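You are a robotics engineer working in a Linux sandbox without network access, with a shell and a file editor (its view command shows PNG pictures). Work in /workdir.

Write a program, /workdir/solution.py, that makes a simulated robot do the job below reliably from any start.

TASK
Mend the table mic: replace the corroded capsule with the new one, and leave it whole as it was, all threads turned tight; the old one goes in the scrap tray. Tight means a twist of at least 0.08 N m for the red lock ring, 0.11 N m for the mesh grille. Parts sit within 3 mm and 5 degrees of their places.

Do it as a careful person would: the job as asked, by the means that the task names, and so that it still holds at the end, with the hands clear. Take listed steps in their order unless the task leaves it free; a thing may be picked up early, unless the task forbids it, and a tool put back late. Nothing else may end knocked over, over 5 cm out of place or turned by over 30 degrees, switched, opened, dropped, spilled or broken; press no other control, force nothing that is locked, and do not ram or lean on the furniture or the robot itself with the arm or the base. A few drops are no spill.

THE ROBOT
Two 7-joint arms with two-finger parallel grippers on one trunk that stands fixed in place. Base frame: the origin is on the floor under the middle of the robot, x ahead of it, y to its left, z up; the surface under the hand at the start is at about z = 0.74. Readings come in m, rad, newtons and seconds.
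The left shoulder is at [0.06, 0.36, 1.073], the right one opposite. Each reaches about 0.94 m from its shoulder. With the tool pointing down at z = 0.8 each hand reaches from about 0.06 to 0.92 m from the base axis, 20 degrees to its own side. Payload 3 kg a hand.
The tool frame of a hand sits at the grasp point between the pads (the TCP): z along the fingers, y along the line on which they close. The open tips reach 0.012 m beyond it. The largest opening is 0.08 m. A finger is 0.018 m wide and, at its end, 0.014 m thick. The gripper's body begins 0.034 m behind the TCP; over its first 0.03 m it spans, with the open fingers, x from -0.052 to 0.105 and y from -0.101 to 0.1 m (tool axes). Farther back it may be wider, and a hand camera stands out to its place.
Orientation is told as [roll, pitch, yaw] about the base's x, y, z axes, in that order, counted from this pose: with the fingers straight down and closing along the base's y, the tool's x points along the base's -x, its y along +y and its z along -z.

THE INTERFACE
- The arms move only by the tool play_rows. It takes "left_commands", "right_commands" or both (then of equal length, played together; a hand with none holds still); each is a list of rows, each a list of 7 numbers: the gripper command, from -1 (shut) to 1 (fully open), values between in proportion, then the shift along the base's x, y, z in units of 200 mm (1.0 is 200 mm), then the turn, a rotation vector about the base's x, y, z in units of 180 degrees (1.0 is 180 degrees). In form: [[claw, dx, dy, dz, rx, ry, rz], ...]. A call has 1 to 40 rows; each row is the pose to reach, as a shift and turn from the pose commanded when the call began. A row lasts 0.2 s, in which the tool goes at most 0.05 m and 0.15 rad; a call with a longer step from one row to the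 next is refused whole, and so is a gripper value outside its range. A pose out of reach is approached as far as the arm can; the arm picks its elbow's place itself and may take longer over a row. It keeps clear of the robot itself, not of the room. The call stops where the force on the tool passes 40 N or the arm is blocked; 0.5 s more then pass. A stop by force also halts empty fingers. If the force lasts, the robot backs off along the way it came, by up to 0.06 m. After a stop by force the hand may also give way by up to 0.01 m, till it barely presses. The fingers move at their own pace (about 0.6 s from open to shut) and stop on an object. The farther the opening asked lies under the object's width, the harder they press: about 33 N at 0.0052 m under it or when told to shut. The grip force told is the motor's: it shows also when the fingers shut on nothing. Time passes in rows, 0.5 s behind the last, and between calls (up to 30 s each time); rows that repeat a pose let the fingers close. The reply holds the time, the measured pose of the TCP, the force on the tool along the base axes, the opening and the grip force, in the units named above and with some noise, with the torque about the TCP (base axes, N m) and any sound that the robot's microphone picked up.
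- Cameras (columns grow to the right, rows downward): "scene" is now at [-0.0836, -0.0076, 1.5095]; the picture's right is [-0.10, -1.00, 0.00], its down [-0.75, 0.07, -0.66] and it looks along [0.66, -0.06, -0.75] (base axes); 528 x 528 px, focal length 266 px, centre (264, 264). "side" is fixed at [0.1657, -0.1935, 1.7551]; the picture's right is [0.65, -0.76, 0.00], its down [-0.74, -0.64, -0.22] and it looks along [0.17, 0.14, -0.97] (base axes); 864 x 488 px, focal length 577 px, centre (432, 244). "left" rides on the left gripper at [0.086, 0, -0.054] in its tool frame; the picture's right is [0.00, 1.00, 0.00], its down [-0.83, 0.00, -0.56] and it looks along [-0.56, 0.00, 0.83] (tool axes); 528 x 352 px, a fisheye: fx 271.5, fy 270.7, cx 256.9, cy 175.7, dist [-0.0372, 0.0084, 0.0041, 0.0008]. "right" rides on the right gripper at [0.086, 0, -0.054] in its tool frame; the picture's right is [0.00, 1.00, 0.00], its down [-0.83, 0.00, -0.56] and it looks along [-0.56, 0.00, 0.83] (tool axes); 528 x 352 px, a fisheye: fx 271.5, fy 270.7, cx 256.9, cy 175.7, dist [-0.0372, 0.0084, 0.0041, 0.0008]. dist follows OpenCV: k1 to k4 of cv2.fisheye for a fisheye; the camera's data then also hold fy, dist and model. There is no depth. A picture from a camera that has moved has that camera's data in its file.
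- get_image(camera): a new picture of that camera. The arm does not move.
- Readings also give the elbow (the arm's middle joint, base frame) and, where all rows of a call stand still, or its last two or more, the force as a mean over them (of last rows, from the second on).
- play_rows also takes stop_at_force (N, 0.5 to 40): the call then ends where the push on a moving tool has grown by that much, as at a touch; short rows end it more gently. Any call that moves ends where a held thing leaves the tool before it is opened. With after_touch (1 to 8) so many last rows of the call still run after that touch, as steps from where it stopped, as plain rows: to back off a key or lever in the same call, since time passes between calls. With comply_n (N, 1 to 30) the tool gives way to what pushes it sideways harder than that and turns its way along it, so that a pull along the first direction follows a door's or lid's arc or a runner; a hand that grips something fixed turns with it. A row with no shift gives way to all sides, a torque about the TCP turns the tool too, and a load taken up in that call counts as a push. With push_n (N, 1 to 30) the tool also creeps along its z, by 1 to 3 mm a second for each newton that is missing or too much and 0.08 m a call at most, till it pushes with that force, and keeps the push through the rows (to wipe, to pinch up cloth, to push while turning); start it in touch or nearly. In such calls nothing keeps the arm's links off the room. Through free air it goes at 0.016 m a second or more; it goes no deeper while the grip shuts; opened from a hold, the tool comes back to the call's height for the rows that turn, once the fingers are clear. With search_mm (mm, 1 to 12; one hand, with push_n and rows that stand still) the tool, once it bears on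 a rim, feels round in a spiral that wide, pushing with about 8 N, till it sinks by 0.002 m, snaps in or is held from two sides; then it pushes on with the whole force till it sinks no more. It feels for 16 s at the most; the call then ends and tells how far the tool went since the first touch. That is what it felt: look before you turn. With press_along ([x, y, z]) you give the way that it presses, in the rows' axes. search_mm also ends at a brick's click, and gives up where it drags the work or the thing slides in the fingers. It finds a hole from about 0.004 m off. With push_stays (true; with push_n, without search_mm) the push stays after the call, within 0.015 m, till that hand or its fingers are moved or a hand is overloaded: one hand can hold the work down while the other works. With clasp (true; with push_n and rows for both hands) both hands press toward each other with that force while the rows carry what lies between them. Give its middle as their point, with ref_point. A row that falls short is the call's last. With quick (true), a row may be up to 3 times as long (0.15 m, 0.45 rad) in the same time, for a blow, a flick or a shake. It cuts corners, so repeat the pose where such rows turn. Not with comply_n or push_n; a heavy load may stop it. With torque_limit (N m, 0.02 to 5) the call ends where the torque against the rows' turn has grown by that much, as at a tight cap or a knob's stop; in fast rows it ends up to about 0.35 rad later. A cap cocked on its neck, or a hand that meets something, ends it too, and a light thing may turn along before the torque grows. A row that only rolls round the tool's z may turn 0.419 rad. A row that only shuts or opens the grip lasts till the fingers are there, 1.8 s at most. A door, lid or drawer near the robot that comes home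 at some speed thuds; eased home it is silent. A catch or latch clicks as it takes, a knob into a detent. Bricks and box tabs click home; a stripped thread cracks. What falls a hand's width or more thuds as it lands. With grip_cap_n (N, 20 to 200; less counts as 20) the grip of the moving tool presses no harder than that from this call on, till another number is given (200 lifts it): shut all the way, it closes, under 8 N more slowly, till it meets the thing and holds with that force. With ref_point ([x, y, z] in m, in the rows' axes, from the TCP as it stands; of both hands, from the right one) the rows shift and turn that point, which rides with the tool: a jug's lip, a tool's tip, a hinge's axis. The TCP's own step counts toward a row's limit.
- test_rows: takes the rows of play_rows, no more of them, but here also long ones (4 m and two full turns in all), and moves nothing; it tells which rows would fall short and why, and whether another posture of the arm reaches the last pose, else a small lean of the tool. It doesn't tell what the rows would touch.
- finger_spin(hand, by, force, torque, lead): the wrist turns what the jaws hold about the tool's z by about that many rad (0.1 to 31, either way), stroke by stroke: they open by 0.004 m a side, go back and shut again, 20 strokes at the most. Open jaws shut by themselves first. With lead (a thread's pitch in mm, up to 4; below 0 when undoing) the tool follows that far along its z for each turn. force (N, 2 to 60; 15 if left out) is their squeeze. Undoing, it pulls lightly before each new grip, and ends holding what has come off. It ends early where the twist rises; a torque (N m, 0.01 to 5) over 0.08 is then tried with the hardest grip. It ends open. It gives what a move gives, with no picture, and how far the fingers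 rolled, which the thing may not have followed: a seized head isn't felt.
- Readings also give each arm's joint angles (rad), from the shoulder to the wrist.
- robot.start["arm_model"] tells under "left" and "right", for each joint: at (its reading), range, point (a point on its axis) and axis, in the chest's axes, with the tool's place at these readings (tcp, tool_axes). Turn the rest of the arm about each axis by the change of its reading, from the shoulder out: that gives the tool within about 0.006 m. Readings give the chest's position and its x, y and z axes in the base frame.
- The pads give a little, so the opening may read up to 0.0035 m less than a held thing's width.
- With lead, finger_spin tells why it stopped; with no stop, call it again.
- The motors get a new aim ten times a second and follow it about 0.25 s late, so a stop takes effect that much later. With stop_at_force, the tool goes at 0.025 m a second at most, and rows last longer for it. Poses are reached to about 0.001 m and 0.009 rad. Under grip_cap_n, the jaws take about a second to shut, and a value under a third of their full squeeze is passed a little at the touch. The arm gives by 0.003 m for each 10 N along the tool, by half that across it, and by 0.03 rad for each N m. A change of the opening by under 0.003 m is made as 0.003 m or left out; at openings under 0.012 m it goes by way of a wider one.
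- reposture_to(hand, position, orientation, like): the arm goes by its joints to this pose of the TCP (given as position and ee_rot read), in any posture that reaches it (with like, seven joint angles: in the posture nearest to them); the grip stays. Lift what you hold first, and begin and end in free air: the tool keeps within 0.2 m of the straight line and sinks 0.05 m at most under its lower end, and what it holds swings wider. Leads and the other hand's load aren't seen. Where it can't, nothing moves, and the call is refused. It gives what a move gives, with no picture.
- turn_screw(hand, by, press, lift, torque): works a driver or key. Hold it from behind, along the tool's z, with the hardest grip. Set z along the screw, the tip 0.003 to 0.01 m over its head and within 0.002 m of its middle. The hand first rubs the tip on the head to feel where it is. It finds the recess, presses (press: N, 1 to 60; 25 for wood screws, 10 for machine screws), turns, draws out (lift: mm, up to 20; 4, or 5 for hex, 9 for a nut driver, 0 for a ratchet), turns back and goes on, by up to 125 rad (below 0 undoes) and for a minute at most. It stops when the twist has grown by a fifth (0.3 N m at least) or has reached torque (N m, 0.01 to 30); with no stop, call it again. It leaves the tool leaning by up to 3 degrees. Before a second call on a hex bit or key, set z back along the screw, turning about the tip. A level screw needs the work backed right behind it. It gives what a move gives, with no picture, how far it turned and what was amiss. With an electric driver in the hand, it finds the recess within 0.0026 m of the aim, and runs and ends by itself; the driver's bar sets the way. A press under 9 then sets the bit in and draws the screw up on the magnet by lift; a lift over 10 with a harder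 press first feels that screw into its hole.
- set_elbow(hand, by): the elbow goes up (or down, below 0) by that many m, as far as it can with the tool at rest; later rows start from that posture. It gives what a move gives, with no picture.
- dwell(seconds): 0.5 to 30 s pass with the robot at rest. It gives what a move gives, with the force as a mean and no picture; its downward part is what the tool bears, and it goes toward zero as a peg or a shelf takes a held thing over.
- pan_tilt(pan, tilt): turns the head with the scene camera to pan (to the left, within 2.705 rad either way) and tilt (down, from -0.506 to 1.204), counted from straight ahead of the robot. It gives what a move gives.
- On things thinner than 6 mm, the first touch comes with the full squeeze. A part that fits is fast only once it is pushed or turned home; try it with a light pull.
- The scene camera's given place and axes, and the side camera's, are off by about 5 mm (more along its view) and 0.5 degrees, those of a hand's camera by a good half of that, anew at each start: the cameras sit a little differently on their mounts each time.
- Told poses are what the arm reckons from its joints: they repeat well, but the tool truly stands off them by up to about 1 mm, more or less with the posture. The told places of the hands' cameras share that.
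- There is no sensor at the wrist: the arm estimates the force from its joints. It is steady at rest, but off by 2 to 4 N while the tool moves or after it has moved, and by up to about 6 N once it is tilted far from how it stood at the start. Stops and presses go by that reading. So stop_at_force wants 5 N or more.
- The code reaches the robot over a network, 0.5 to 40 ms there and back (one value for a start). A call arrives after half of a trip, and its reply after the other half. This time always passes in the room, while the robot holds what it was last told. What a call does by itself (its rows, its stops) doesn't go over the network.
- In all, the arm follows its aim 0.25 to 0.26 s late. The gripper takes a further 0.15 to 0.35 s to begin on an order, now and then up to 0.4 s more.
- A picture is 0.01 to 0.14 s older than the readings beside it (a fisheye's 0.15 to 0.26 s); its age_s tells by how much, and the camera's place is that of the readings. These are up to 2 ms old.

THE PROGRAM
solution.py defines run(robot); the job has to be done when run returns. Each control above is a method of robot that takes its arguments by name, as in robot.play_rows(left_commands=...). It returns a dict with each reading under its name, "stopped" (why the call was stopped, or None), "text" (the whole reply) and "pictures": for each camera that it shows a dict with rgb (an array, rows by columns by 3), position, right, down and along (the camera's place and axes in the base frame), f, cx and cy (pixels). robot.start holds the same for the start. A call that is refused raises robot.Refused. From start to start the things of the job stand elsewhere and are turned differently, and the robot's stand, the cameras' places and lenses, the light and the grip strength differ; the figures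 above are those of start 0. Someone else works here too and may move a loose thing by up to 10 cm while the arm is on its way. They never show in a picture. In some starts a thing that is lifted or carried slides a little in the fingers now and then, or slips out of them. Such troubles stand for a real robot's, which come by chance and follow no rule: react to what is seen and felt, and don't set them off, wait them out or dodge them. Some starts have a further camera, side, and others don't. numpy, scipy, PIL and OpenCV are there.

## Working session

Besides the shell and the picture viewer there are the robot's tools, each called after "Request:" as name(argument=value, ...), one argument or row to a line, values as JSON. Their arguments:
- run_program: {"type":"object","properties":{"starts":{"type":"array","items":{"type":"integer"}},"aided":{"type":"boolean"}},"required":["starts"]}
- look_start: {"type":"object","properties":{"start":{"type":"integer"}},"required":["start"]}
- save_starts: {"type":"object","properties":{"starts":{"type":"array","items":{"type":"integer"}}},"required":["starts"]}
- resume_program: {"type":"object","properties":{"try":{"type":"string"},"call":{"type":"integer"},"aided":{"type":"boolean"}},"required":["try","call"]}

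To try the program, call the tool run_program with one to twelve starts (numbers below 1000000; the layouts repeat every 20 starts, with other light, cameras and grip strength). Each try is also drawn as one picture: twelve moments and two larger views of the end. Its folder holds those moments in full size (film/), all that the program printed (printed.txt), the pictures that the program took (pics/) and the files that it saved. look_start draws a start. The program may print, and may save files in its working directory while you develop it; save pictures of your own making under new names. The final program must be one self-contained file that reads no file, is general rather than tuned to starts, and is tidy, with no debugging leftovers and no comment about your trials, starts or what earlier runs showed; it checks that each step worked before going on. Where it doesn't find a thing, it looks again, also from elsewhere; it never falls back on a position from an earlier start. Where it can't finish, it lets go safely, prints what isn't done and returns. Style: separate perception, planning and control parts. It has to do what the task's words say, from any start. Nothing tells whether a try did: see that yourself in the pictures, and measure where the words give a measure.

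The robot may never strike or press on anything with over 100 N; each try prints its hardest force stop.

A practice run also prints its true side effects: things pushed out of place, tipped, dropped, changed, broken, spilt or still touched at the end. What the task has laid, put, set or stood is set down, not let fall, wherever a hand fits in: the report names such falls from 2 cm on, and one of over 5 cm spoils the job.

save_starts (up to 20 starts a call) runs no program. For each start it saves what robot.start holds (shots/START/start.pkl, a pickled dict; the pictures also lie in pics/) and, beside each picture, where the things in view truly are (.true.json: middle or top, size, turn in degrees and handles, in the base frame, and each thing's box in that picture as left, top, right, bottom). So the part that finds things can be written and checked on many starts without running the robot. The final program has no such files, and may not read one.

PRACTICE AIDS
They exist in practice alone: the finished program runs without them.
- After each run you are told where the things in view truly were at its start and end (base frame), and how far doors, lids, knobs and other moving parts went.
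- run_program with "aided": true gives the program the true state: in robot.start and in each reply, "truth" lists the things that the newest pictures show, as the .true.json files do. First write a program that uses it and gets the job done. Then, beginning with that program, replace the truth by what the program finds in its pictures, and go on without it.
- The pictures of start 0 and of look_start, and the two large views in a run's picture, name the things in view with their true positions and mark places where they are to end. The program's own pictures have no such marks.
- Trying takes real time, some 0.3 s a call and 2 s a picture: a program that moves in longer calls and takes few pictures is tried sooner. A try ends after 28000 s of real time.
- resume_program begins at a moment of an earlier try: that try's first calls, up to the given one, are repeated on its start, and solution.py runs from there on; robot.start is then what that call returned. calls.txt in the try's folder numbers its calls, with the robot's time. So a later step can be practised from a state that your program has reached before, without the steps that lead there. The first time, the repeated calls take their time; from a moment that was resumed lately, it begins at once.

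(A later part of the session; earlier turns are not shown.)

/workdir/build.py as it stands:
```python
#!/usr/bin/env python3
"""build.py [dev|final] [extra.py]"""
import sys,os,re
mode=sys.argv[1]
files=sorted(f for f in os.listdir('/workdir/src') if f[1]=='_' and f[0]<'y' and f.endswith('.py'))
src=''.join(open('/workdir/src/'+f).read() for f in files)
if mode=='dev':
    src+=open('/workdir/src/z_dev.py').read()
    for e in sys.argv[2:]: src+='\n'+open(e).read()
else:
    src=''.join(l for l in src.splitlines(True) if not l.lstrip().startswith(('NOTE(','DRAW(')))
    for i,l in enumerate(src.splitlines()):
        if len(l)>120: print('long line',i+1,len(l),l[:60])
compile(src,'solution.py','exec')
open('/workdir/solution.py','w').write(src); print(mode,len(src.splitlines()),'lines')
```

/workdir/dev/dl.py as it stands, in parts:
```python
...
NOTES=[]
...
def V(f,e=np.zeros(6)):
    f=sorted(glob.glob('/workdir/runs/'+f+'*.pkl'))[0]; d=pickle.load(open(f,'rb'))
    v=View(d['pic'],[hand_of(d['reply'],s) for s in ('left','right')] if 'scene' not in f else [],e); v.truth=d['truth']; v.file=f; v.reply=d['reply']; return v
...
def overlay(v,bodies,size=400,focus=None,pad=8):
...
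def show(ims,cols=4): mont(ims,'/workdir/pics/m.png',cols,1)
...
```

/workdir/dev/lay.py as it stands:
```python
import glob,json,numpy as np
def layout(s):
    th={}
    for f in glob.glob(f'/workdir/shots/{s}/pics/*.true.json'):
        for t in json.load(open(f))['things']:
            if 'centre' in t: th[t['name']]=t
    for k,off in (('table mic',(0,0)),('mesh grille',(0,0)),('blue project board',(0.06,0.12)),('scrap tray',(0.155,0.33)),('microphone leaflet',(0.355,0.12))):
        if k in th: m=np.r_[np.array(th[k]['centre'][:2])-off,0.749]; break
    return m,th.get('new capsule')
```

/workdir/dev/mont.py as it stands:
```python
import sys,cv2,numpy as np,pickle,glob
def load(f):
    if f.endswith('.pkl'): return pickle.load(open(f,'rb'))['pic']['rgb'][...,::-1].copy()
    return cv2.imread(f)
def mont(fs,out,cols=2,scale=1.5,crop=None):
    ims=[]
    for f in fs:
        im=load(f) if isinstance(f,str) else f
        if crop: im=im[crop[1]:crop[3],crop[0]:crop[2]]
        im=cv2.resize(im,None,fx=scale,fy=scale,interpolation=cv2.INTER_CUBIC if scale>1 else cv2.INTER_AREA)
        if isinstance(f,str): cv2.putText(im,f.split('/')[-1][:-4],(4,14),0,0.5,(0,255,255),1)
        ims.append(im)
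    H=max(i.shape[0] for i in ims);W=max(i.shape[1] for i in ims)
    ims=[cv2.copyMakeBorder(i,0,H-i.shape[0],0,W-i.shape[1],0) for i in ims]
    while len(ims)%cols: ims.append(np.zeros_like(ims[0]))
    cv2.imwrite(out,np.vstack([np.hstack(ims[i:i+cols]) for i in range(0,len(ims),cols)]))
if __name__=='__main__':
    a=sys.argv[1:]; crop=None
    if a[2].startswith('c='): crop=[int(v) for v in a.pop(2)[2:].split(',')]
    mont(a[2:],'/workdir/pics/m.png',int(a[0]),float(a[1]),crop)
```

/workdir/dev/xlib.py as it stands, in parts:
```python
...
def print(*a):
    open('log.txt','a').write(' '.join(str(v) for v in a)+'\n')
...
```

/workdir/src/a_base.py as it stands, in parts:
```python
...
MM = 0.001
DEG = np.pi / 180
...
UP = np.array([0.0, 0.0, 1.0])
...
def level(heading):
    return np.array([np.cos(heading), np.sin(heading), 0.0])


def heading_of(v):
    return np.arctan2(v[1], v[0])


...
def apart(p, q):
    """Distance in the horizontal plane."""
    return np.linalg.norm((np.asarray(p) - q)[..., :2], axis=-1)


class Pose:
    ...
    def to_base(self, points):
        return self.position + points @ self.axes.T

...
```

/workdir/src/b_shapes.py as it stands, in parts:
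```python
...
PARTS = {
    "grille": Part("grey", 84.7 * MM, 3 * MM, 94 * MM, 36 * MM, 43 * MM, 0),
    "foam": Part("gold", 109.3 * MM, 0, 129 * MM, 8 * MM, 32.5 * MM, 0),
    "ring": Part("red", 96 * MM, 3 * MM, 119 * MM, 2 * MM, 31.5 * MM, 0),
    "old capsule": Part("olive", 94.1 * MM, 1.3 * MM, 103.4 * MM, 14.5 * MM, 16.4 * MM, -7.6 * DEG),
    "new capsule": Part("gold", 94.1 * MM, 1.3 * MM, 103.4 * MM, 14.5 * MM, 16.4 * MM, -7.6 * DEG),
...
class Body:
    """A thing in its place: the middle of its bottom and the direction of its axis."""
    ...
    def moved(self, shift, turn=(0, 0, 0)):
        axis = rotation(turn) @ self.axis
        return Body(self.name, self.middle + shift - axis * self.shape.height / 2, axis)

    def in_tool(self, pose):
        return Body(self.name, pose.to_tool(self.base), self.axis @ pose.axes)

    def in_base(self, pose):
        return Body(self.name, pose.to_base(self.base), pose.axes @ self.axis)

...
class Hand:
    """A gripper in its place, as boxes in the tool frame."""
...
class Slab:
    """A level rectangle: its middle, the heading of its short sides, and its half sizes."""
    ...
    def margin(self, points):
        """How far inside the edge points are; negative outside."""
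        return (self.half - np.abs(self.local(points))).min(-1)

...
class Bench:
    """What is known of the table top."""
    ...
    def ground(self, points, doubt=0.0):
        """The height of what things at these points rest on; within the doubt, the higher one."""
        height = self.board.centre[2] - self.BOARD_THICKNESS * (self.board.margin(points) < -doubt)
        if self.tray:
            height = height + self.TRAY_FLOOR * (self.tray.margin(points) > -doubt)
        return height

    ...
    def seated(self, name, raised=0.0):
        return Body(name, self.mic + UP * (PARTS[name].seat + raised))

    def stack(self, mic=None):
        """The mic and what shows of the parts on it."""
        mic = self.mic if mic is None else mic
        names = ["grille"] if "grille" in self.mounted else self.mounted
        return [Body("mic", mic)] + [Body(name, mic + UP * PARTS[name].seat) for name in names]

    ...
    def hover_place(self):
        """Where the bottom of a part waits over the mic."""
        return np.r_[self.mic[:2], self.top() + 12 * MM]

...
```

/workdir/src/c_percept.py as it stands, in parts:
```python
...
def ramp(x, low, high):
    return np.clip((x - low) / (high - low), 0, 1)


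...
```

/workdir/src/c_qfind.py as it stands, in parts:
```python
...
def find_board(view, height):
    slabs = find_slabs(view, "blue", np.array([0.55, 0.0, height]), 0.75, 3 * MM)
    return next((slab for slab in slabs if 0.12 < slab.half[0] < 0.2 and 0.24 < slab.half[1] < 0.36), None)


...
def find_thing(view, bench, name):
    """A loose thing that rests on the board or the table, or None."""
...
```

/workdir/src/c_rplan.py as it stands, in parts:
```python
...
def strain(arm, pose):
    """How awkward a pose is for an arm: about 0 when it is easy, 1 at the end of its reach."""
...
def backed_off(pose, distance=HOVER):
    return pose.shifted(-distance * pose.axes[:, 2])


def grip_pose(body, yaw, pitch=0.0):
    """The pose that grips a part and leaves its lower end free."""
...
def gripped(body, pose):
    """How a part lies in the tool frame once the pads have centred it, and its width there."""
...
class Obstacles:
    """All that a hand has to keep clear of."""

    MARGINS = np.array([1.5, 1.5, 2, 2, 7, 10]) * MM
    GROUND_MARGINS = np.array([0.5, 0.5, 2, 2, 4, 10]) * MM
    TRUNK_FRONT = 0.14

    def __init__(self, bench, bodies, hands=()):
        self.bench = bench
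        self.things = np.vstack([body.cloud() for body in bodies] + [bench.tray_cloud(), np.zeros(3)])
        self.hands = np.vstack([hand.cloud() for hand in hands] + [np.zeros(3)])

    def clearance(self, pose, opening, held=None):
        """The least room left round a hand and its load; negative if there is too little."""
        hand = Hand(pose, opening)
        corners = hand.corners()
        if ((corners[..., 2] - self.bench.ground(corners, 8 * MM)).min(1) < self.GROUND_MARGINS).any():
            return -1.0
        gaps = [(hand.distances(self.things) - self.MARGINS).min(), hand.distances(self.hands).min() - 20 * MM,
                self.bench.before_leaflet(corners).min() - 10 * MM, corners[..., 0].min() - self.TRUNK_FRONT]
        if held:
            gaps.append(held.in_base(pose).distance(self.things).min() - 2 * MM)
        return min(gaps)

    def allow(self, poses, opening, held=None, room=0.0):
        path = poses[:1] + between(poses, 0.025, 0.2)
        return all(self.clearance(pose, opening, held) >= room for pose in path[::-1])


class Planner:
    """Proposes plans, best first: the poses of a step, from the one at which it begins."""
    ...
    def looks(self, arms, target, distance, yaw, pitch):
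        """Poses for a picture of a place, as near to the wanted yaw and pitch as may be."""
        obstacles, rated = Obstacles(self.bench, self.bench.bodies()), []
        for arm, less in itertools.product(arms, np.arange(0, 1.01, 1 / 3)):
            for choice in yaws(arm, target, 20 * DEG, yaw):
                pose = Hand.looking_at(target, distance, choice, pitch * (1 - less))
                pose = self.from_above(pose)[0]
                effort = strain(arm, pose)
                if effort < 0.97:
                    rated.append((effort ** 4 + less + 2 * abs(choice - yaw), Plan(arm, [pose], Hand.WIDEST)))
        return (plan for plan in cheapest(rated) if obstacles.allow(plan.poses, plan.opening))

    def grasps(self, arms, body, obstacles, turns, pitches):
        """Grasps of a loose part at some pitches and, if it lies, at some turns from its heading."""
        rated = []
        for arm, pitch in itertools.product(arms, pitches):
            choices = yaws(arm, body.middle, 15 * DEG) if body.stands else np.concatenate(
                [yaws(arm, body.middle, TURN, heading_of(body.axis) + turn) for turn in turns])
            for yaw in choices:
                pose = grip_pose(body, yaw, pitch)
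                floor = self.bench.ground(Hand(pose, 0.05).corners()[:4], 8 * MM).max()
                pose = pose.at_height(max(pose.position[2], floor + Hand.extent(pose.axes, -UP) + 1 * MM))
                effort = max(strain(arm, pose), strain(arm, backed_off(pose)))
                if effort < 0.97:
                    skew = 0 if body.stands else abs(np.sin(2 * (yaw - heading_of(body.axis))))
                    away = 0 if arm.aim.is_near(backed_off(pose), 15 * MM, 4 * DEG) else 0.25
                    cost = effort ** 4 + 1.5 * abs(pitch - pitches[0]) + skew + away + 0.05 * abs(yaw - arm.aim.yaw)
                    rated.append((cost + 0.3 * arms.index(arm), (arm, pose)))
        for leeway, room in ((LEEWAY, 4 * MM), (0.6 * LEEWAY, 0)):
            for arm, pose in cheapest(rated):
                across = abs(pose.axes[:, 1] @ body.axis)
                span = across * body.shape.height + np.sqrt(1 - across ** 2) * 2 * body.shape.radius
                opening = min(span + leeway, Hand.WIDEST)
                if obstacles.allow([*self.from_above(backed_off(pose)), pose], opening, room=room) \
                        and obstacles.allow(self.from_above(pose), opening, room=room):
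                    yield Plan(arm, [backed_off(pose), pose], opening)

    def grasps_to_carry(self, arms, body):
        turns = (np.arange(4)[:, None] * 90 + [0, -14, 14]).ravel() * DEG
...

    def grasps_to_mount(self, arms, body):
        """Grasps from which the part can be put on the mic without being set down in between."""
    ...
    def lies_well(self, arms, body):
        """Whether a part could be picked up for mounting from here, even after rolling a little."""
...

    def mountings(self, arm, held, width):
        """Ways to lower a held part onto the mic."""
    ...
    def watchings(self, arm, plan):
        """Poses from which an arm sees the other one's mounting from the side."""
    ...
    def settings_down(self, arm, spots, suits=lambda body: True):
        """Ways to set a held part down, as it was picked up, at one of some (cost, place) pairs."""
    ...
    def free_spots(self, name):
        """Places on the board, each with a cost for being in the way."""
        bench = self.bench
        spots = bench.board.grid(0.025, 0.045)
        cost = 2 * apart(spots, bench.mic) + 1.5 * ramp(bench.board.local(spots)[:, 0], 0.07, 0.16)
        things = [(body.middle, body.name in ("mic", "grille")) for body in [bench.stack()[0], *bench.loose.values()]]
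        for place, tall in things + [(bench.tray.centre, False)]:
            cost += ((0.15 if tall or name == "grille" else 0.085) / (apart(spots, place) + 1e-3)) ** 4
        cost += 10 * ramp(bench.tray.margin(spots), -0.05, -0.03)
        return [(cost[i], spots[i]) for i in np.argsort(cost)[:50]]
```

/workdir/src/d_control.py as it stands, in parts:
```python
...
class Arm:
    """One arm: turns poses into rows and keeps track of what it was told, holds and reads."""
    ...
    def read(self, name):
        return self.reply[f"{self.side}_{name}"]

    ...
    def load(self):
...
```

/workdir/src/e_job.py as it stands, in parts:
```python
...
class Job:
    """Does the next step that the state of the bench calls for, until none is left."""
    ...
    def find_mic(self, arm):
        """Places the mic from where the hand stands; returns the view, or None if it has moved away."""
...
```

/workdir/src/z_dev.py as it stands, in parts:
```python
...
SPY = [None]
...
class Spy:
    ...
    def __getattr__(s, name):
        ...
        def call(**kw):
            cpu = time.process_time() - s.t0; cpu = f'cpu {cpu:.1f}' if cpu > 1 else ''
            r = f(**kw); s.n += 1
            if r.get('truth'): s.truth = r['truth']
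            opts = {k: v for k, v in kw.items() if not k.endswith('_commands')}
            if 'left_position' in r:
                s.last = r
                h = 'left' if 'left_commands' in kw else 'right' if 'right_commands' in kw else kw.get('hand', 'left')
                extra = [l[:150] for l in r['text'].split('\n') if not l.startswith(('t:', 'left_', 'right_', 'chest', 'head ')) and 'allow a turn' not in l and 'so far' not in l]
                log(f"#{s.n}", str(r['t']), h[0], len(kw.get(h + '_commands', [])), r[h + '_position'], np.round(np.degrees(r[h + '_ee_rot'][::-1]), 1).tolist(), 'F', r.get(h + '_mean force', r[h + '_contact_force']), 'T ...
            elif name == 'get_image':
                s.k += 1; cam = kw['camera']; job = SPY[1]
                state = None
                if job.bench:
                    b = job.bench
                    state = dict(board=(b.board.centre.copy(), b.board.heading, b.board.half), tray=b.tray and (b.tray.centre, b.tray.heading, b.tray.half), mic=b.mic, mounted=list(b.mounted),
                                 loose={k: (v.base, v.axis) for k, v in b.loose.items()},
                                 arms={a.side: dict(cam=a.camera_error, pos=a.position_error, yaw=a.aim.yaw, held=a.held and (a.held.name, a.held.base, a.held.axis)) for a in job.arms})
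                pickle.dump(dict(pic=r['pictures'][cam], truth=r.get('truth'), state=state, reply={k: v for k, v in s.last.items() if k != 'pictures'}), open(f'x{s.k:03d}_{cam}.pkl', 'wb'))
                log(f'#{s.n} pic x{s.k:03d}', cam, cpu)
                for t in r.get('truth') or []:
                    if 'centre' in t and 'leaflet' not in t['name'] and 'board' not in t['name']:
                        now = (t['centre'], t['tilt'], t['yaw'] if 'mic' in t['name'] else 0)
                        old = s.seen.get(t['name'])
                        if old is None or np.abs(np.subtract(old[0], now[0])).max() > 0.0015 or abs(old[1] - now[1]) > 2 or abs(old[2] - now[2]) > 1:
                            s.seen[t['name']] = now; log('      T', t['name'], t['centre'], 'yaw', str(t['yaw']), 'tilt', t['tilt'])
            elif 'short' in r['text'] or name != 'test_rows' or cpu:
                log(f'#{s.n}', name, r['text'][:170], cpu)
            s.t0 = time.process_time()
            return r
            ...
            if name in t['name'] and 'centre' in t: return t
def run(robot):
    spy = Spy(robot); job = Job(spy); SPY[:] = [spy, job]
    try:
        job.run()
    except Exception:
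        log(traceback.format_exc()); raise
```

```bash
cd /workdir/dev; python3 - <<'EOF'
from dl import *
ims=[]
for st in (101,114):
    c=np.load(f'cal_{st}_right.npy'); v=V(f'014_start{st}/x007',c[:6]); B=Bench(find_board(v,c[8])); B.mic=find_mic(v,B)
    for k in (7,13):
        NOTES.clear()
        v=V(f'014_start{st}/x{k:03d}',c[:6]); b=find_thing(v,B,'new capsule')
        print(st,k,heading_of(b.axis)/DEG,b.middle*1000,[(t['yaw'],t['tilt'],t['centre']) for t in v.truth if 'new' in t['name']],NOTES)
        ims.append(overlay(v,[b],380,pad=22))
show(ims,4)
EOF
```

```text
101 7 -22.157741480523097 [ 599.93 -247.09  750.25] [(-68.0, 98, [0.601, -0.247, 0.751])] [('new capsule', np.float64(0.33378456169922494), np.float64(0.5555555555555556), [(0.19, [0.9, -0.4, -0.1]), (0.18, [1.0, -0.2, -0.1]), (0.17, [0.8, -0.5, -0.1]), (0.17, [-0.3, 0.9, -0.1])])]
101 13 -18.381037966072387 [ 600.77 -245.73  750.24] [(-68.0, 98, [0.601, -0.247, 0.751])] [('new capsule', np.float64(0.5025823752995718), np.float64(0.8), [(0.4, [0.9, -0.3, -0.1]), (0.4, [0.9, -0.3, -0.1]), (0.13, [0.0, 0.0, 1.0]), (0.09, [-0.9, 0.4, -0.1])])]
114 7 -81.78376638593946 [ 492.42 -366.37  750.04] [(-154.0, 98, [0.495, -0.368, 0.751])] [('new capsule', np.float64(0.28534776979891635), np.float64(0.8), [(0.23, [0.1, -1.0, -0.1]), (0.22, [0.2, -1.0, -0.1]), (0.16, [-0.1, -1.0, -0.1]), (0.14, [0.5, -0.9, -0.1])])]
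114 13 -82.48829426733137 [ 494.75 -367.8   750.05] [(-154.0, 98, [0.495, -0.368, 0.751])] [('new capsule', np.float64(0.4382075339729782), np.float64(0.7789473684210526), [(0.34, [0.1, -1.0, -0.1]), (0.33, [0.1, -1.0, -0.1]), (0.11, [-0.1, -1.0, -0.1]), (0.08, [0.0, 0.0, 1.0])])]
```

View /workdir/pics/m.png

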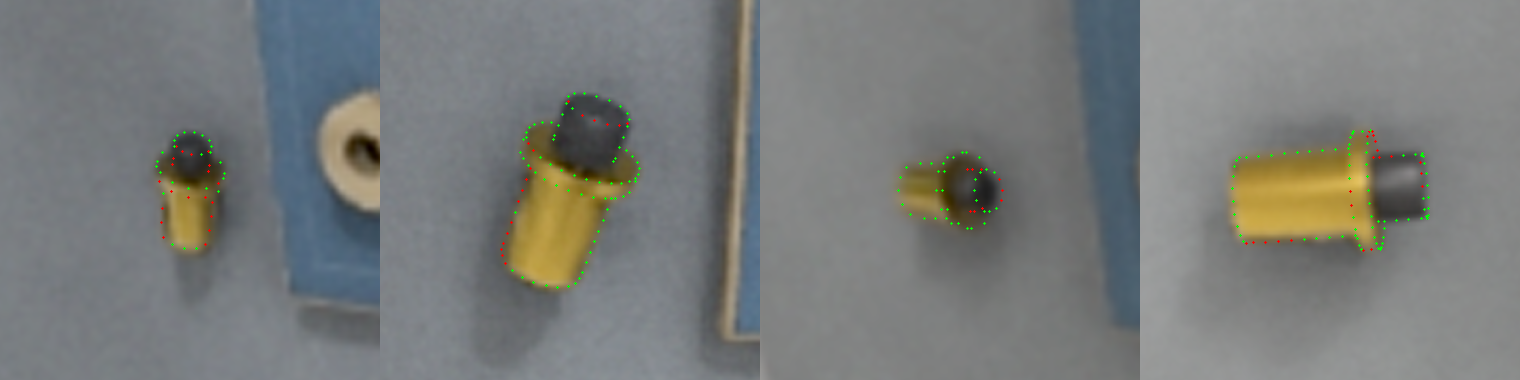

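```bash
cd /workdir/dev; cat > t4.py <<'EOF'
from dl import *
from lay import layout
import time,types
def setup(s):
    d=pickle.load(open(f'../shots/{s}/start.pkl','rb')); rob=types.SimpleNamespace(start=d)
    arms=[Arm(rob,k,[]) for k in ('left','right')]
    for a in arms:
        a.aim=a.home; a.reply=dict(a.reply); a.reply[a.side+'_position']=a.home.position
    m,c=layout(s)
    B=Bench(Slab(m+[0.06,0.12,0],0,[0.155,0.29])); B.mic=m; B.tray=Slab(m+[0.155,0.33,0.015],0,B.TRAY_HALF)
    B.loose['nest']=Body('nest',m+[0.16,-0.13,0])
    return arms,B,Planner(B,arms),np.array(c['centre']),c['yaw']
def lying(B,c,h):
    b=Body('new capsule',c,level(h)*np.cos(7.6*DEG)-UP*np.sin(7.6*DEG)); b=b.moved(c-b.middle); return b.moved(UP*(B.ground(c)-b.lowest))
def P(p): return f'({p.position[0]:.2f},{p.position[1]:.2f},{p.position[2]:.3f} y{p.yaw/DEG:.0f} p{p.angles[1]/DEG:.0f})'
if __name__=='__main__':
  for s in map(int,sys.argv[1:]):
    t0=time.time(); arms,B,pl,c,h=setup(s); L,R=arms; B.loose['new capsule']=lying(B,c,h*DEG); out=[]
    for n in ('grille','foam','ring','old capsule'):
        g=grip_pose(B.seated(n),0.0); L.held=B.seated(n).in_tool(g); L.held_width=PARTS[n].width; B.mounted.pop()
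        p=next(pl.settings_down(L,pl.free_spots(n) if n!='old capsule' else [(0,B.tray.centre)]),None)
        B.loose[n]=L.held.in_base(p.poses[-1]); out.append(f'{(B.loose[n].base-B.mic)[:2]} y{p.poses[-1].yaw/DEG:.0f} s{strain(L,p.poses[-1]):.1f}')
    L.held=None
    print(s,B.mic[:2],'park',*out,'%.1fs'%(time.time()-t0)); res=''
    for k in range(12):
        t0=time.time(); b=lying(B,c,(h+30*k)*DEG); B.loose['new capsule']=b
        p=next(pl.grasps_to_mount([R,L],b),None)
        if p:
            res+=f' {p.arm.side[0]}{p.poses[-1].angles[1]/DEG:.0f}'
            if len(res)<40 and not '|' in res:
                held,w=gripped(b,p.poses[-1]); mt=next(pl.mountings(p.arm,held,w)); o=L if p.arm is R else R; p.arm.reply[p.arm.side+'_width']=w
                wt=next(pl.watchings(o,mt),None); print('    mount',p.arm.side,P(mt.poses[1]),'%.2f'%strain(p.arm,mt.poses[1]),'watch',wt and (P(wt.poses[0]),round(strain(o,wt.poses[0]),2))); res+='|'
        else:
            p=next(pl.grasps_to_carry([R,L],b),None)
            if not p: res+=' NONE'; continue
            a=p.arm; a.held,a.held_width=gripped(b,p.poses[-1]); a.held_lean=p.poses[-1].angles[1:]; del B.loose['new capsule']
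            q=next(pl.settings_down(a,pl.free_spots('new capsule'),lambda body: pl.lies_well([R,L],body)),None); a.held=None
            res+=f' c{a.side[0]}{p.poses[-1].angles[1]/DEG:.0f}/{(p.poses[-1].yaw/DEG-h-30*k)%360:.0f}'+('' if q else 'X')+f'[{time.time()-t0:.0f}]'
    print('   ',res)
    B.loose.pop('new capsule',None); B.mounted=['new capsule']
    for n in ('ring','foam','grille'):
        p=next(pl.grasps_to_mount([L,R],B.loose[n])); held,w=gripped(B.loose.pop(n),p.poses[-1]); mt=next(pl.mountings(L,held,w)); L.reply['left_width']=w
        wt=next(pl.watchings(R,mt),None); print('   ',n,p.arm.side[0],P(p.poses[-1]),P(mt.poses[1]),wt and (P(wt.poses[0]),round(strain(R,wt.poses[0]),2),round(np.linalg.norm(wt.poses[0].to_base(Hand.CAMERA)-B.hover_place()),2)))
        B.mounted.append(n)
EOF
python3 t4.py 0 3 6 7
```

```text
0 [ 0.32 -0.14] park [-0.05  0.18] y0 s0.6 [0.14 0.16] y0 s0.0 [0.03 0.36] y0 s0.8 [0.15 0.33] y0 s0.4 0.2s
     NONE NONE NONE NONE NONE NONE NONE NONE NONE NONE NONE NONE
    ring r (0.35,0.22,0.763 y0 p0) (0.32,-0.14,0.859 y0 p0) ('(0.40,-0.29,0.948 y120 p-42)', np.float64(0.45), np.float64(0.27))
    foam l (0.46,0.01,0.769 y0 p0) (0.32,-0.14,0.878 y0 p0) ('(0.40,-0.29,0.948 y120 p-42)', np.float64(0.45), np.float64(0.27))
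    grille l (0.27,0.04,0.797 y0 p0) (0.32,-0.14,0.882 y0 p0) ('(0.40,-0.29,0.958 y120 p-42)', np.float64(0.44), np.float64(0.27))
3 [0.32 0.01] park [0.11 0.16] y0 s0.5 [0.03 0.36] y0 s0.9 [-0.05  0.16] y0 s0.9 [0.15 0.33] y0 s0.5 0.2s
     NONE NONE NONE NONE NONE NONE NONE NONE NONE NONE NONE NONE
    ring r (0.27,0.16,0.763 y0 p0) (0.32,0.01,0.859 y0 p0) ('(0.40,-0.14,0.948 y120 p-42)', np.float64(0.42), np.float64(0.27))
    foam l (0.35,0.37,0.771 y0 p12) (0.32,0.01,0.880 y-15 p12) ('(0.36,-0.15,0.948 y105 p-42)', np.float64(0.72), np.float64(0.27))
    grille l (0.43,0.16,0.797 y0 p0) (0.32,0.01,0.882 y0 p0) ('(0.40,-0.14,0.958 y120 p-42)', np.float64(0.42), np.float64(0.27))
6 [ 0.52 -0.2 ] park [-0.05  0.24] y0 s0.1 [0.12 0.16] y0 s0.6 [0.06 0.36] y-30 s0.1 [0.16 0.33] y0 s0.5 0.2s
     NONE NONE NONE NONE NONE NONE NONE NONE NONE NONE NONE NONE
    ring l (0.58,0.17,0.763 y-15 p0) (0.52,-0.20,0.859 y0 p0) ('(0.48,-0.35,0.948 y75 p-42)', np.float64(0.5), np.float64(0.27))
    foam l (0.64,-0.04,0.769 y0 p0) (0.52,-0.20,0.878 y0 p0) ('(0.56,-0.35,0.948 y105 p-42)', np.float64(0.08), np.float64(0.27))
    grille l (0.47,0.04,0.797 y0 p0) (0.52,-0.20,0.882 y0 p0) ('(0.52,-0.36,0.958 y90 p-42)', np.float64(0.21), np.float64(0.27))
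7 [ 0.32 -0.2 ] park [-0.05  0.21] y0 s0.5 [0.14 0.16] y0 s0.1 [0.03 0.36] y0 s0.7 [0.15 0.33] y0 s0.3 0.2s
     NONE NONE NONE NONE NONE NONE NONE NONE NONE NONE NONE NONE
    ring l (0.35,0.17,0.763 y0 p0) (0.32,-0.20,0.859 y0 p0) ('(0.36,-0.35,0.948 y105 p-42)', np.float64(0.65), np.float64(0.27))
    foam l (0.46,-0.04,0.769 y0 p0) (0.32,-0.20,0.878 y0 p0) ('(0.40,-0.34,0.948 y120 p-42)', np.float64(0.41), np.float64(0.27))
    grille l (0.27,0.02,0.797 y0 p0) (0.32,-0.20,0.882 y0 p0) ('(0.36,-0.35,0.958 y105 p-42)', np.float64(0.65), np.float64(0.27))
```

```bash
cd /workdir; python3 - <<'EOF'
p='/workdir/src/c_rplan.py'; s=open(p).read()
s=s.replace("MARGINS = np.array([1.5, 1.5, 2, 2, 7, 10]) * MM","MARGINS = np.array([1.5, 2, 1.5, 2, 7, 10]) * MM")
s=s.replace("GROUND_MARGINS = np.array([0.5, 0.5, 2, 2, 4, 10]) * MM","GROUND_MARGINS = np.array([0.5, 2, 0.5, 2, 4, 10]) * MM")
s=s.replace('''                effort = strain(arm, pose)
                if effort < 0.95:
                    rated.append((cost + effort ** 4 + 0.1 * abs(yaw - arm.aim.yaw), pose))''','''                effort = max(strain(arm, pose), strain(arm, backed_off(pose)))
                if effort < 0.95:
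                    rated.append((cost + 4 * effort ** 4 + 0.1 * abs(yaw - arm.aim.yaw), pose))''')
s=s.replace("cost + 0.3 * arms.index(arm)","cost + 0.6 * arms.index(arm)")
s=s.replace("np.argsort(cost)[:50]","np.argsort(cost)[:80]")
open(p,'w').write(s)
EOF
cd dev; python3 t4.py 0 3 6 7 | sed 's/np.float64//g'
```

```text
0 [ 0.32 -0.14] park [0.11 0.16] y0 s0.1 [-0.05  0.16] y0 s0.5 [0.17 0.  ] y0 s0.5 [0.15 0.33] y0 s0.4 0.6s
     cr-12/346[0] cr-12/270[1] cr-12/270[1] cr-12/256[1] cr-12/180[0] r34 cr-12/166[0] cr-12/90[0] cr-12/90[0] cr-12/76[1] cr-12/0[0] cr-12/0[0]
    ring l (0.49,-0.14,0.763 y0 p0) (0.32,-0.14,0.859 y0 p0) ('(0.40,-0.29,0.948 y120 p-42)', (0.45), (0.27))
    foam l (0.27,0.01,0.769 y0 p0) (0.32,-0.14,0.878 y0 p0) ('(0.40,-0.29,0.948 y120 p-42)', (0.45), (0.27))
    grille l (0.43,0.01,0.797 y0 p0) (0.32,-0.14,0.882 y0 p0) ('(0.40,-0.29,0.958 y120 p-42)', (0.44), (0.27))
3 [0.32 0.01] park [0.14 0.13] y0 s0.3 [-0.02 -0.12] y-240 s0.5 [ 0.17 -0.02] y0 s0.1 [0.15 0.33] y0 s0.5 0.6s
    mount right (0.33,0.00,0.869 y150 p-70) 0.01 watch ('(0.40,0.15,0.922 y-120 p-42)', (0.44))
     r28| r28 l22 r28 r34 cr0/0[0] l16 r28 l16 r28 cr0/90[0] l34
    ring l (0.49,-0.02,0.763 y0 p0) (0.32,0.01,0.859 y0 p0) ('(0.40,-0.14,0.948 y120 p-42)', (0.42), (0.27))
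    foam l (0.30,-0.12,0.769 y-240 p0) (0.32,0.01,0.878 y0 p0) ('(0.40,-0.14,0.948 y120 p-42)', (0.42), (0.27))
    grille l (0.46,0.14,0.797 y0 p0) (0.32,0.01,0.882 y0 p0) ('(0.40,-0.14,0.958 y120 p-42)', (0.42), (0.27))
6 [ 0.52 -0.2 ] park [-0.05  0.24] y0 s0.1 [0.12 0.18] y0 s0.6 [0.06 0.36] y-30 s0.1 [0.16 0.33] y0 s0.5 0.6s
     cr0/0[0] cr0/90[0] cr12/90[0] cr0/270[0] r16 r16 r28 r28 cr12/270[0] cr0/90[0] r34 r16
    ring l (0.58,0.17,0.763 y-15 p0) (0.52,-0.20,0.859 y0 p0) ('(0.48,-0.35,0.948 y75 p-42)', (0.5), (0.27))
    foam l (0.64,-0.01,0.769 y0 p0) (0.52,-0.20,0.878 y0 p0) ('(0.56,-0.35,0.948 y105 p-42)', (0.08), (0.27))
    grille l (0.47,0.04,0.797 y0 p0) (0.52,-0.20,0.882 y0 p0) ('(0.52,-0.36,0.958 y90 p-42)', (0.21), (0.27))
7 [ 0.32 -0.2 ] park [-0.05  0.18] y0 s0.5 [0.14 0.16] y0 s0.1 [0.14 0.06] y0 s0.4 [0.15 0.33] y0 s0.3 0.6s
    mount right (0.32,-0.20,0.869 y120 p-70) 0.51 watch ('(0.41,-0.10,0.915 y-135 p-42)', (0.17))
     r28| r22 l16 cr0/180[0] cr0/166[0] cr0/0[0] cr0/90[0] r28 cr0/270[0] cr0/0[0] r16 r22
    ring l (0.46,-0.14,0.763 y0 p0) (0.32,-0.20,0.859 y0 p0) ('(0.36,-0.35,0.948 y105 p-42)', (0.65), (0.27))
    foam l (0.46,-0.04,0.769 y0 p0) (0.32,-0.20,0.878 y0 p0) ('(0.40,-0.34,0.948 y120 p-42)', (0.41), (0.27))
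    grille l (0.27,-0.01,0.797 y0 p0) (0.32,-0.20,0.882 y0 p0) ('(0.36,-0.35,0.958 y105 p-42)', (0.65), (0.27))
```

```bash
cd /workdir; python3 - <<'EOF'
p='/workdir/src/c_rplan.py'; s=open(p).read()
s=s.replace('''        things = [(body.middle, body.name in ("mic", "grille")) for body in [bench.stack()[0], *bench.loose.values()]]
        for place, tall in things + [(bench.tray.centre, False)]:
            cost += ((0.15 if tall or name == "grille" else 0.085) / (apart(spots, place) + 1e-3)) ** 4
        cost += 10 * ramp(bench.tray.margin(spots), -0.05, -0.03)
''','''        cost += 10 * ramp(bench.tray.margin(spots), -0.05, -0.03)
        if name != "new capsule":
            cost += 3 * ramp(bench.mic[1] - spots[:, 1], -0.08, 0.02)
        things = [(body.name, body.middle) for body in [bench.stack()[0], *bench.loose.values()]]
        for other, place in things + [("tray", bench.tray.centre)]:
            room = 0.15 if {name, other} & {"mic", "grille", "new capsule"} else 0.085
            cost += (room / (apart(spots, place) + 1e-3)) ** 4
''')
open(p,'w').write(s)
p='/workdir/src/z_dev.py'; s=open(p).read()
s=s.replace('''def run(robot):
    spy = Spy(robot); job = Job(spy); SPY[:] = [spy, job]
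''','''RESUME = None
def plain(o):
    if isinstance(o, (Bench, Slab, Pose)): return ('obj', type(o).__name__, {k: plain(v) for k, v in o.__dict__.items()})
    if isinstance(o, Body): return ('body', o.name, o.base, o.axis)
    if isinstance(o, dict): return {k: plain(v) for k, v in o.items()}
    return o
def rich(o):
    if isinstance(o, tuple) and o and isinstance(o[0], str) and o[0] == 'obj':
        c = globals()[o[1]]; x = c.__new__(c); x.__dict__.update({k: rich(v) for k, v in o[2].items()}); return x
    if isinstance(o, tuple) and o and isinstance(o[0], str) and o[0] == 'body': return Body(*o[1:])
    if isinstance(o, dict): return {k: rich(v) for k, v in o.items()}
    return o
class DevJob(Job):
    def next_step(s):
        if s.bench:
            st = dict(job={k: plain(v) for k, v in s.__dict__.items() if k not in ('robot', 'left', 'right', 'arms', 'planner', 'calibrated')}, cal=[a.side for a in s.calibrated],
                      arms=[{k: plain(v) for k, v in a.__dict__.items() if k not in ('robot', 'reply', 'sounds')} for a in s.arms], n=s.robot.n, k=s.robot.k)
            pickle.dump(st, open(f'state{s.robot.n:04d}.pkl', 'wb'))
        return super().next_step()
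def run(robot):
    spy = Spy(robot)
    if RESUME:
        st = pickle.load(open(RESUME, 'rb')); job = DevJob.__new__(DevJob); job.__dict__.update(rich(st['job'])); job.robot = spy; job.arms = []
        for d in st['arms']:
            a = Arm.__new__(Arm); a.__dict__.update(rich(d)); a.robot = spy; a.sounds = job.sounds
            a.reply = robot.start if 'left_position' in robot.start else spy.dwell(seconds=0.5); job.arms.append(a)
        job.left, job.right = job.arms; job.calibrated = [a for a in job.arms if a.side in st['cal']]; job.planner = Planner(job.bench, job.arms); spy.n, spy.k = st['n'], st['k']
    else:
        job = DevJob(spy)
    SPY[:] = [spy, job]
''')
open(p,'w').write(s)
EOF
cd dev; python3 t4.py 0 3 10 13 | grep park; cd ..; python3 build.py dev
```

```text
0 [ 0.32 -0.14] park [0.11 0.16] y0 s0.1 [-0.05  0.16] y0 s0.5 [0.06 0.31] y0 s0.6 [0.15 0.33] y0 s0.4 0.5s
3 [0.32 0.01] park [0.14 0.13] y0 s0.3 [0.06 0.26] y0 s0.8 [0.06 0.36] y0 s0.8 [0.15 0.33] y0 s0.5 0.5s
10 [0.37 0.01] park [0.11 0.16] y0 s0.3 [0.06 0.36] y0 s0.6 [-0.05  0.13] y-30 s0.7 [0.16 0.33] y0 s0.3 0.5s
13 [0.32 0.01] park [0.14 0.13] y0 s0.3 [0.06 0.26] y0 s0.8 [0.06 0.36] y0 s0.8 [0.15 0.33] y0 s0.5 0.5s
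dev 1817 lines
```

Request:
run_program(
  starts=[102],
  aided=true,
)

```text
start 102: the program crashed; ended at 7 s after 5 calls; force stops 0; side effects: none; picture: runs/015_start102/film.png
truly, at the start (base frame, m): new capsule middle [0.414, -0.297, 0.76], turned 146.0 degrees; mesh grille middle [0.32, -0.145, 0.868], turned -90.0 degrees; scrap tray top [0.475, 0.185, 0.753], turned -90.0 degrees; blue project board middle [0.38, -0.025, 0.75], turned -90.0 degrees; scrap tray middle [0.475, 0.185, 0.76], turned -90.0 degrees; table mic middle [0.32, -0.145, 0.8], turned -90.0 degrees; microphone leaflet middle [0.675, -0.025, 0.873], turned -90.0 degrees
truly, at the end (base frame, m): new capsule middle [0.414, -0.297, 0.76], turned 146.0 degrees; mesh grille middle [0.32, -0.145, 0.868], turned -90.0 degrees; scrap tray top [0.475, 0.185, 0.753], turned -90.0 degrees; blue project board middle [0.38, -0.025, 0.75], turned -90.0 degrees; table mic middle [0.32, -0.145, 0.8], turned -90.0 degrees; microphone leaflet middle [0.675, -0.025, 0.873], turned -90.0 degrees; scrap tray middle [0.475, 0.185, 0.76], turned -90.0 degrees; teal band t-shirt middle [0.627, 0.569, 0.776], its own corners (two of the hem, then the upper outer ends) [[0.623, 0.648, 0.745], [0.631, 0.576, 0.745], [0.529, 0.52, 0.745], [0.704, 0.624, 0.745]], the middle of its top edge [0.604, 0.485, 0.749], 21% lying open; shirt basket middle [0.618, 0.572, 0.785], turned 180.0 degrees
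Traceback (most recent call last):
  File "solution.py", line 1815, in run
    job.run()
    ~~~~~~~^^
  File "solution.py", line 1288, in run
    step[0](*step[1:])
    ~~~~~~~^^^^^^^^^^^
  File "solution.py", line 1451, in calibrate
    self.survey(arm)
    ~~~~~~~~~~~^^^^^
  File "solution.py", line 1388, in survey
    view = self.view(arm)
  File "solution.py", line 1373, in view
    return View(arm.picture(), [arm.hand, self.other(arm).hand, *in_the_way], arm.camera_error)
                ~~~~~~~~~~~^^
  File "solution.py", line 1151, in picture
    picture = self.robot.get_image(camera=self.side)["pictures"][self.side]
              ~~~~~~~~~~~~~~~~~~~~^^^^^^^^^^^^^^^^^^
  File "solution.py", line 1772, in call
    now = (t['centre'], t['tilt'], t['yaw'] if 'mic' in t['name'] else 0)
                        ~^^^^^^^^
KeyError: 'tilt'
```

```bash
cd /workdir; sed -i "s/if 'centre' in t and 'leaflet' not in t\['name'\] and 'board' not in t\['name'\]:/if 'tilt' in t and any(k in t['name'] for k in ('capsule', 'grille', 'foam', 'ring', 'table mic', 'tray')):/" src/z_dev.py; python3 build.py dev; cat runs/015_start102/calls.txt; cat runs/015_start102/log.txt
```

```text
dev 1817 lines
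1 0.1 s test_rows
2 3.8 s play_rows
3 3.8 s test_rows
4 6.9 s play_rows
5 6.9 s get_image
===== find_bench []
===== calibrate ['right']
#2 3.8 l 16 [0.4201, 0.5101, 1.093] [0.0, 0.0, 0.0] F [-0.18, -0.56, -0.56] Tz 0.07 w 0.08   
#4 6.9 r 13 [0.3948, -0.0184, 1.0584] [0.0, 30.0, 0.1] F [-0.49, -0.11, 1.12] Tz -0.21 w 0.08   
#5 pic x001 right 
      T new capsule [0.414, -0.297, 0.76] yaw 146.0 tilt 98
      T mesh grille [0.32, -0.145, 0.868] yaw -90.0 tilt 0
      T table mic [0.32, -0.145, 0.8] yaw -90.0 tilt 0
      T scrap tray [0.475, 0.185, 0.76] yaw -90.0 tilt 0
Traceback (most recent call last):
  File "solution.py", line 1815, in run
    job.run()
    ~~~~~~~^^
  File "solution.py", line 1288, in run
    step[0](*step[1:])
    ~~~~~~~^^^^^^^^^^^
  File "solution.py", line 1451, in calibrate
    self.survey(arm)
    ~~~~~~~~~~~^^^^^
  File "solution.py", line 1388, in survey
    view = self.view(arm)
  File "solution.py", line 1373, in view
    return View(arm.picture(), [arm.hand, self.other(arm).hand, *in_the_way], arm.camera_error)
                ~~~~~~~~~~~^^
  File "solution.py", line 1151, in picture
    picture = self.robot.get_image(camera=self.side)["pictures"][self.side]
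              ~~~~~~~~~~~~~~~~~~~~^^^^^^^^^^^^^^^^^^
  File "solution.py", line 1772, in call
    now = (t['centre'], t['tilt'], t['yaw'] if 'mic' in t['name'] else 0)
                        ~^^^^^^^^
KeyError: 'tilt'
```

Request:
run_program(
  starts=[102],
  aided=true,
)

```text
start 102: the program ran to its end; ended at 4828 s after 3611 calls; force stops 2, the hardest at 44 N; side effects: mic body was pushed out of place; picture: runs/016_start102/film.png
truly, at the start (base frame, m): new capsule middle [0.414, -0.297, 0.76], turned 146.0 degrees; mesh grille middle [0.32, -0.145, 0.868], turned -90.0 degrees; scrap tray top [0.475, 0.185, 0.753], turned -90.0 degrees; blue project board middle [0.38, -0.025, 0.75], turned -90.0 degrees; scrap tray middle [0.475, 0.185, 0.76], turned -90.0 degrees; table mic middle [0.32, -0.145, 0.8], turned -90.0 degrees; microphone leaflet middle [0.675, -0.025, 0.873], turned -90.0 degrees
truly, at the end (base frame, m): yellow foam liner middle [0.272, 0.021, 0.764], turned -90.0 degrees; new capsule middle [0.419, -0.078, 0.86], turned 172.0 degrees; red lock ring middle [0.419, -0.078, 0.852], turned 90.0 degrees; mesh grille middle [0.441, 0.0, 0.783], turned -128.0 degrees; corroded capsule middle [0.476, 0.19, 0.771], turned -88.0 degrees; scrap tray top [0.478, 0.183, 0.753], turned -91.0 degrees; teal band t-shirt middle [0.627, 0.569, 0.776], its own corners (two of the hem, then the upper outer ends) [[0.623, 0.648, 0.745], [0.631, 0.576, 0.745], [0.529, 0.52, 0.745], [0.704, 0.624, 0.745]], the middle of its top edge [0.604, 0.485, 0.749], 21% lying open; shirt basket middle [0.618, 0.572, 0.785], turned 180.0 degrees; cooler cool button middle [0.648, -0.7, 0.76], slid to -0.0 (shut 0.0, open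 0.001); cooler speed button middle [0.618, -0.731, 0.76], slid to -0.0 (shut 0.0, open 0.001); cooler swing button middle [0.677, -0.669, 0.76], slid to -0.0 (shut 0.0, open 0.001)
truly, parts that move: cooler cool button slides from 0 (shut) to 1 (open) mm: -0 at the start, -0 to -0 on the way, -0 at the end; cooler speed button slides from 0 (shut) to 1 (open) mm: -0 at the start, -0 to -0 on the way, -0 at the end; cooler swing button slides from 0 (shut) to 1 (open) mm: -0 at the start, -0 to -0 on the way, -0 at the end; seventh cooler louvre turns from 0 (shut) to 35 (open) degrees: 0 at the start, 0 to 0 on the way, 0 at the end
Setback: no pose for the next step is within reach
Setback: the ring does not come tight
Setback: the ring does not come tight
Setback: the ring does not come tight
Setback: the ring does not come tight
Setback: the ring does not come tight
Setback: the fingers did not close on the ring
Setback: the ring does not come tight
Setback: the left hand met something while it rolled back
Setback: the left hand met something while it rolled back
Setback: the ring does not come tight
Setback: the fingers did not close on the ring
Setback: the ring does not come tight
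Setback: the fingers did not close on the ring
Not done: the ring is not tight; the foam has not been fitted; the grille has not been fitted.
```

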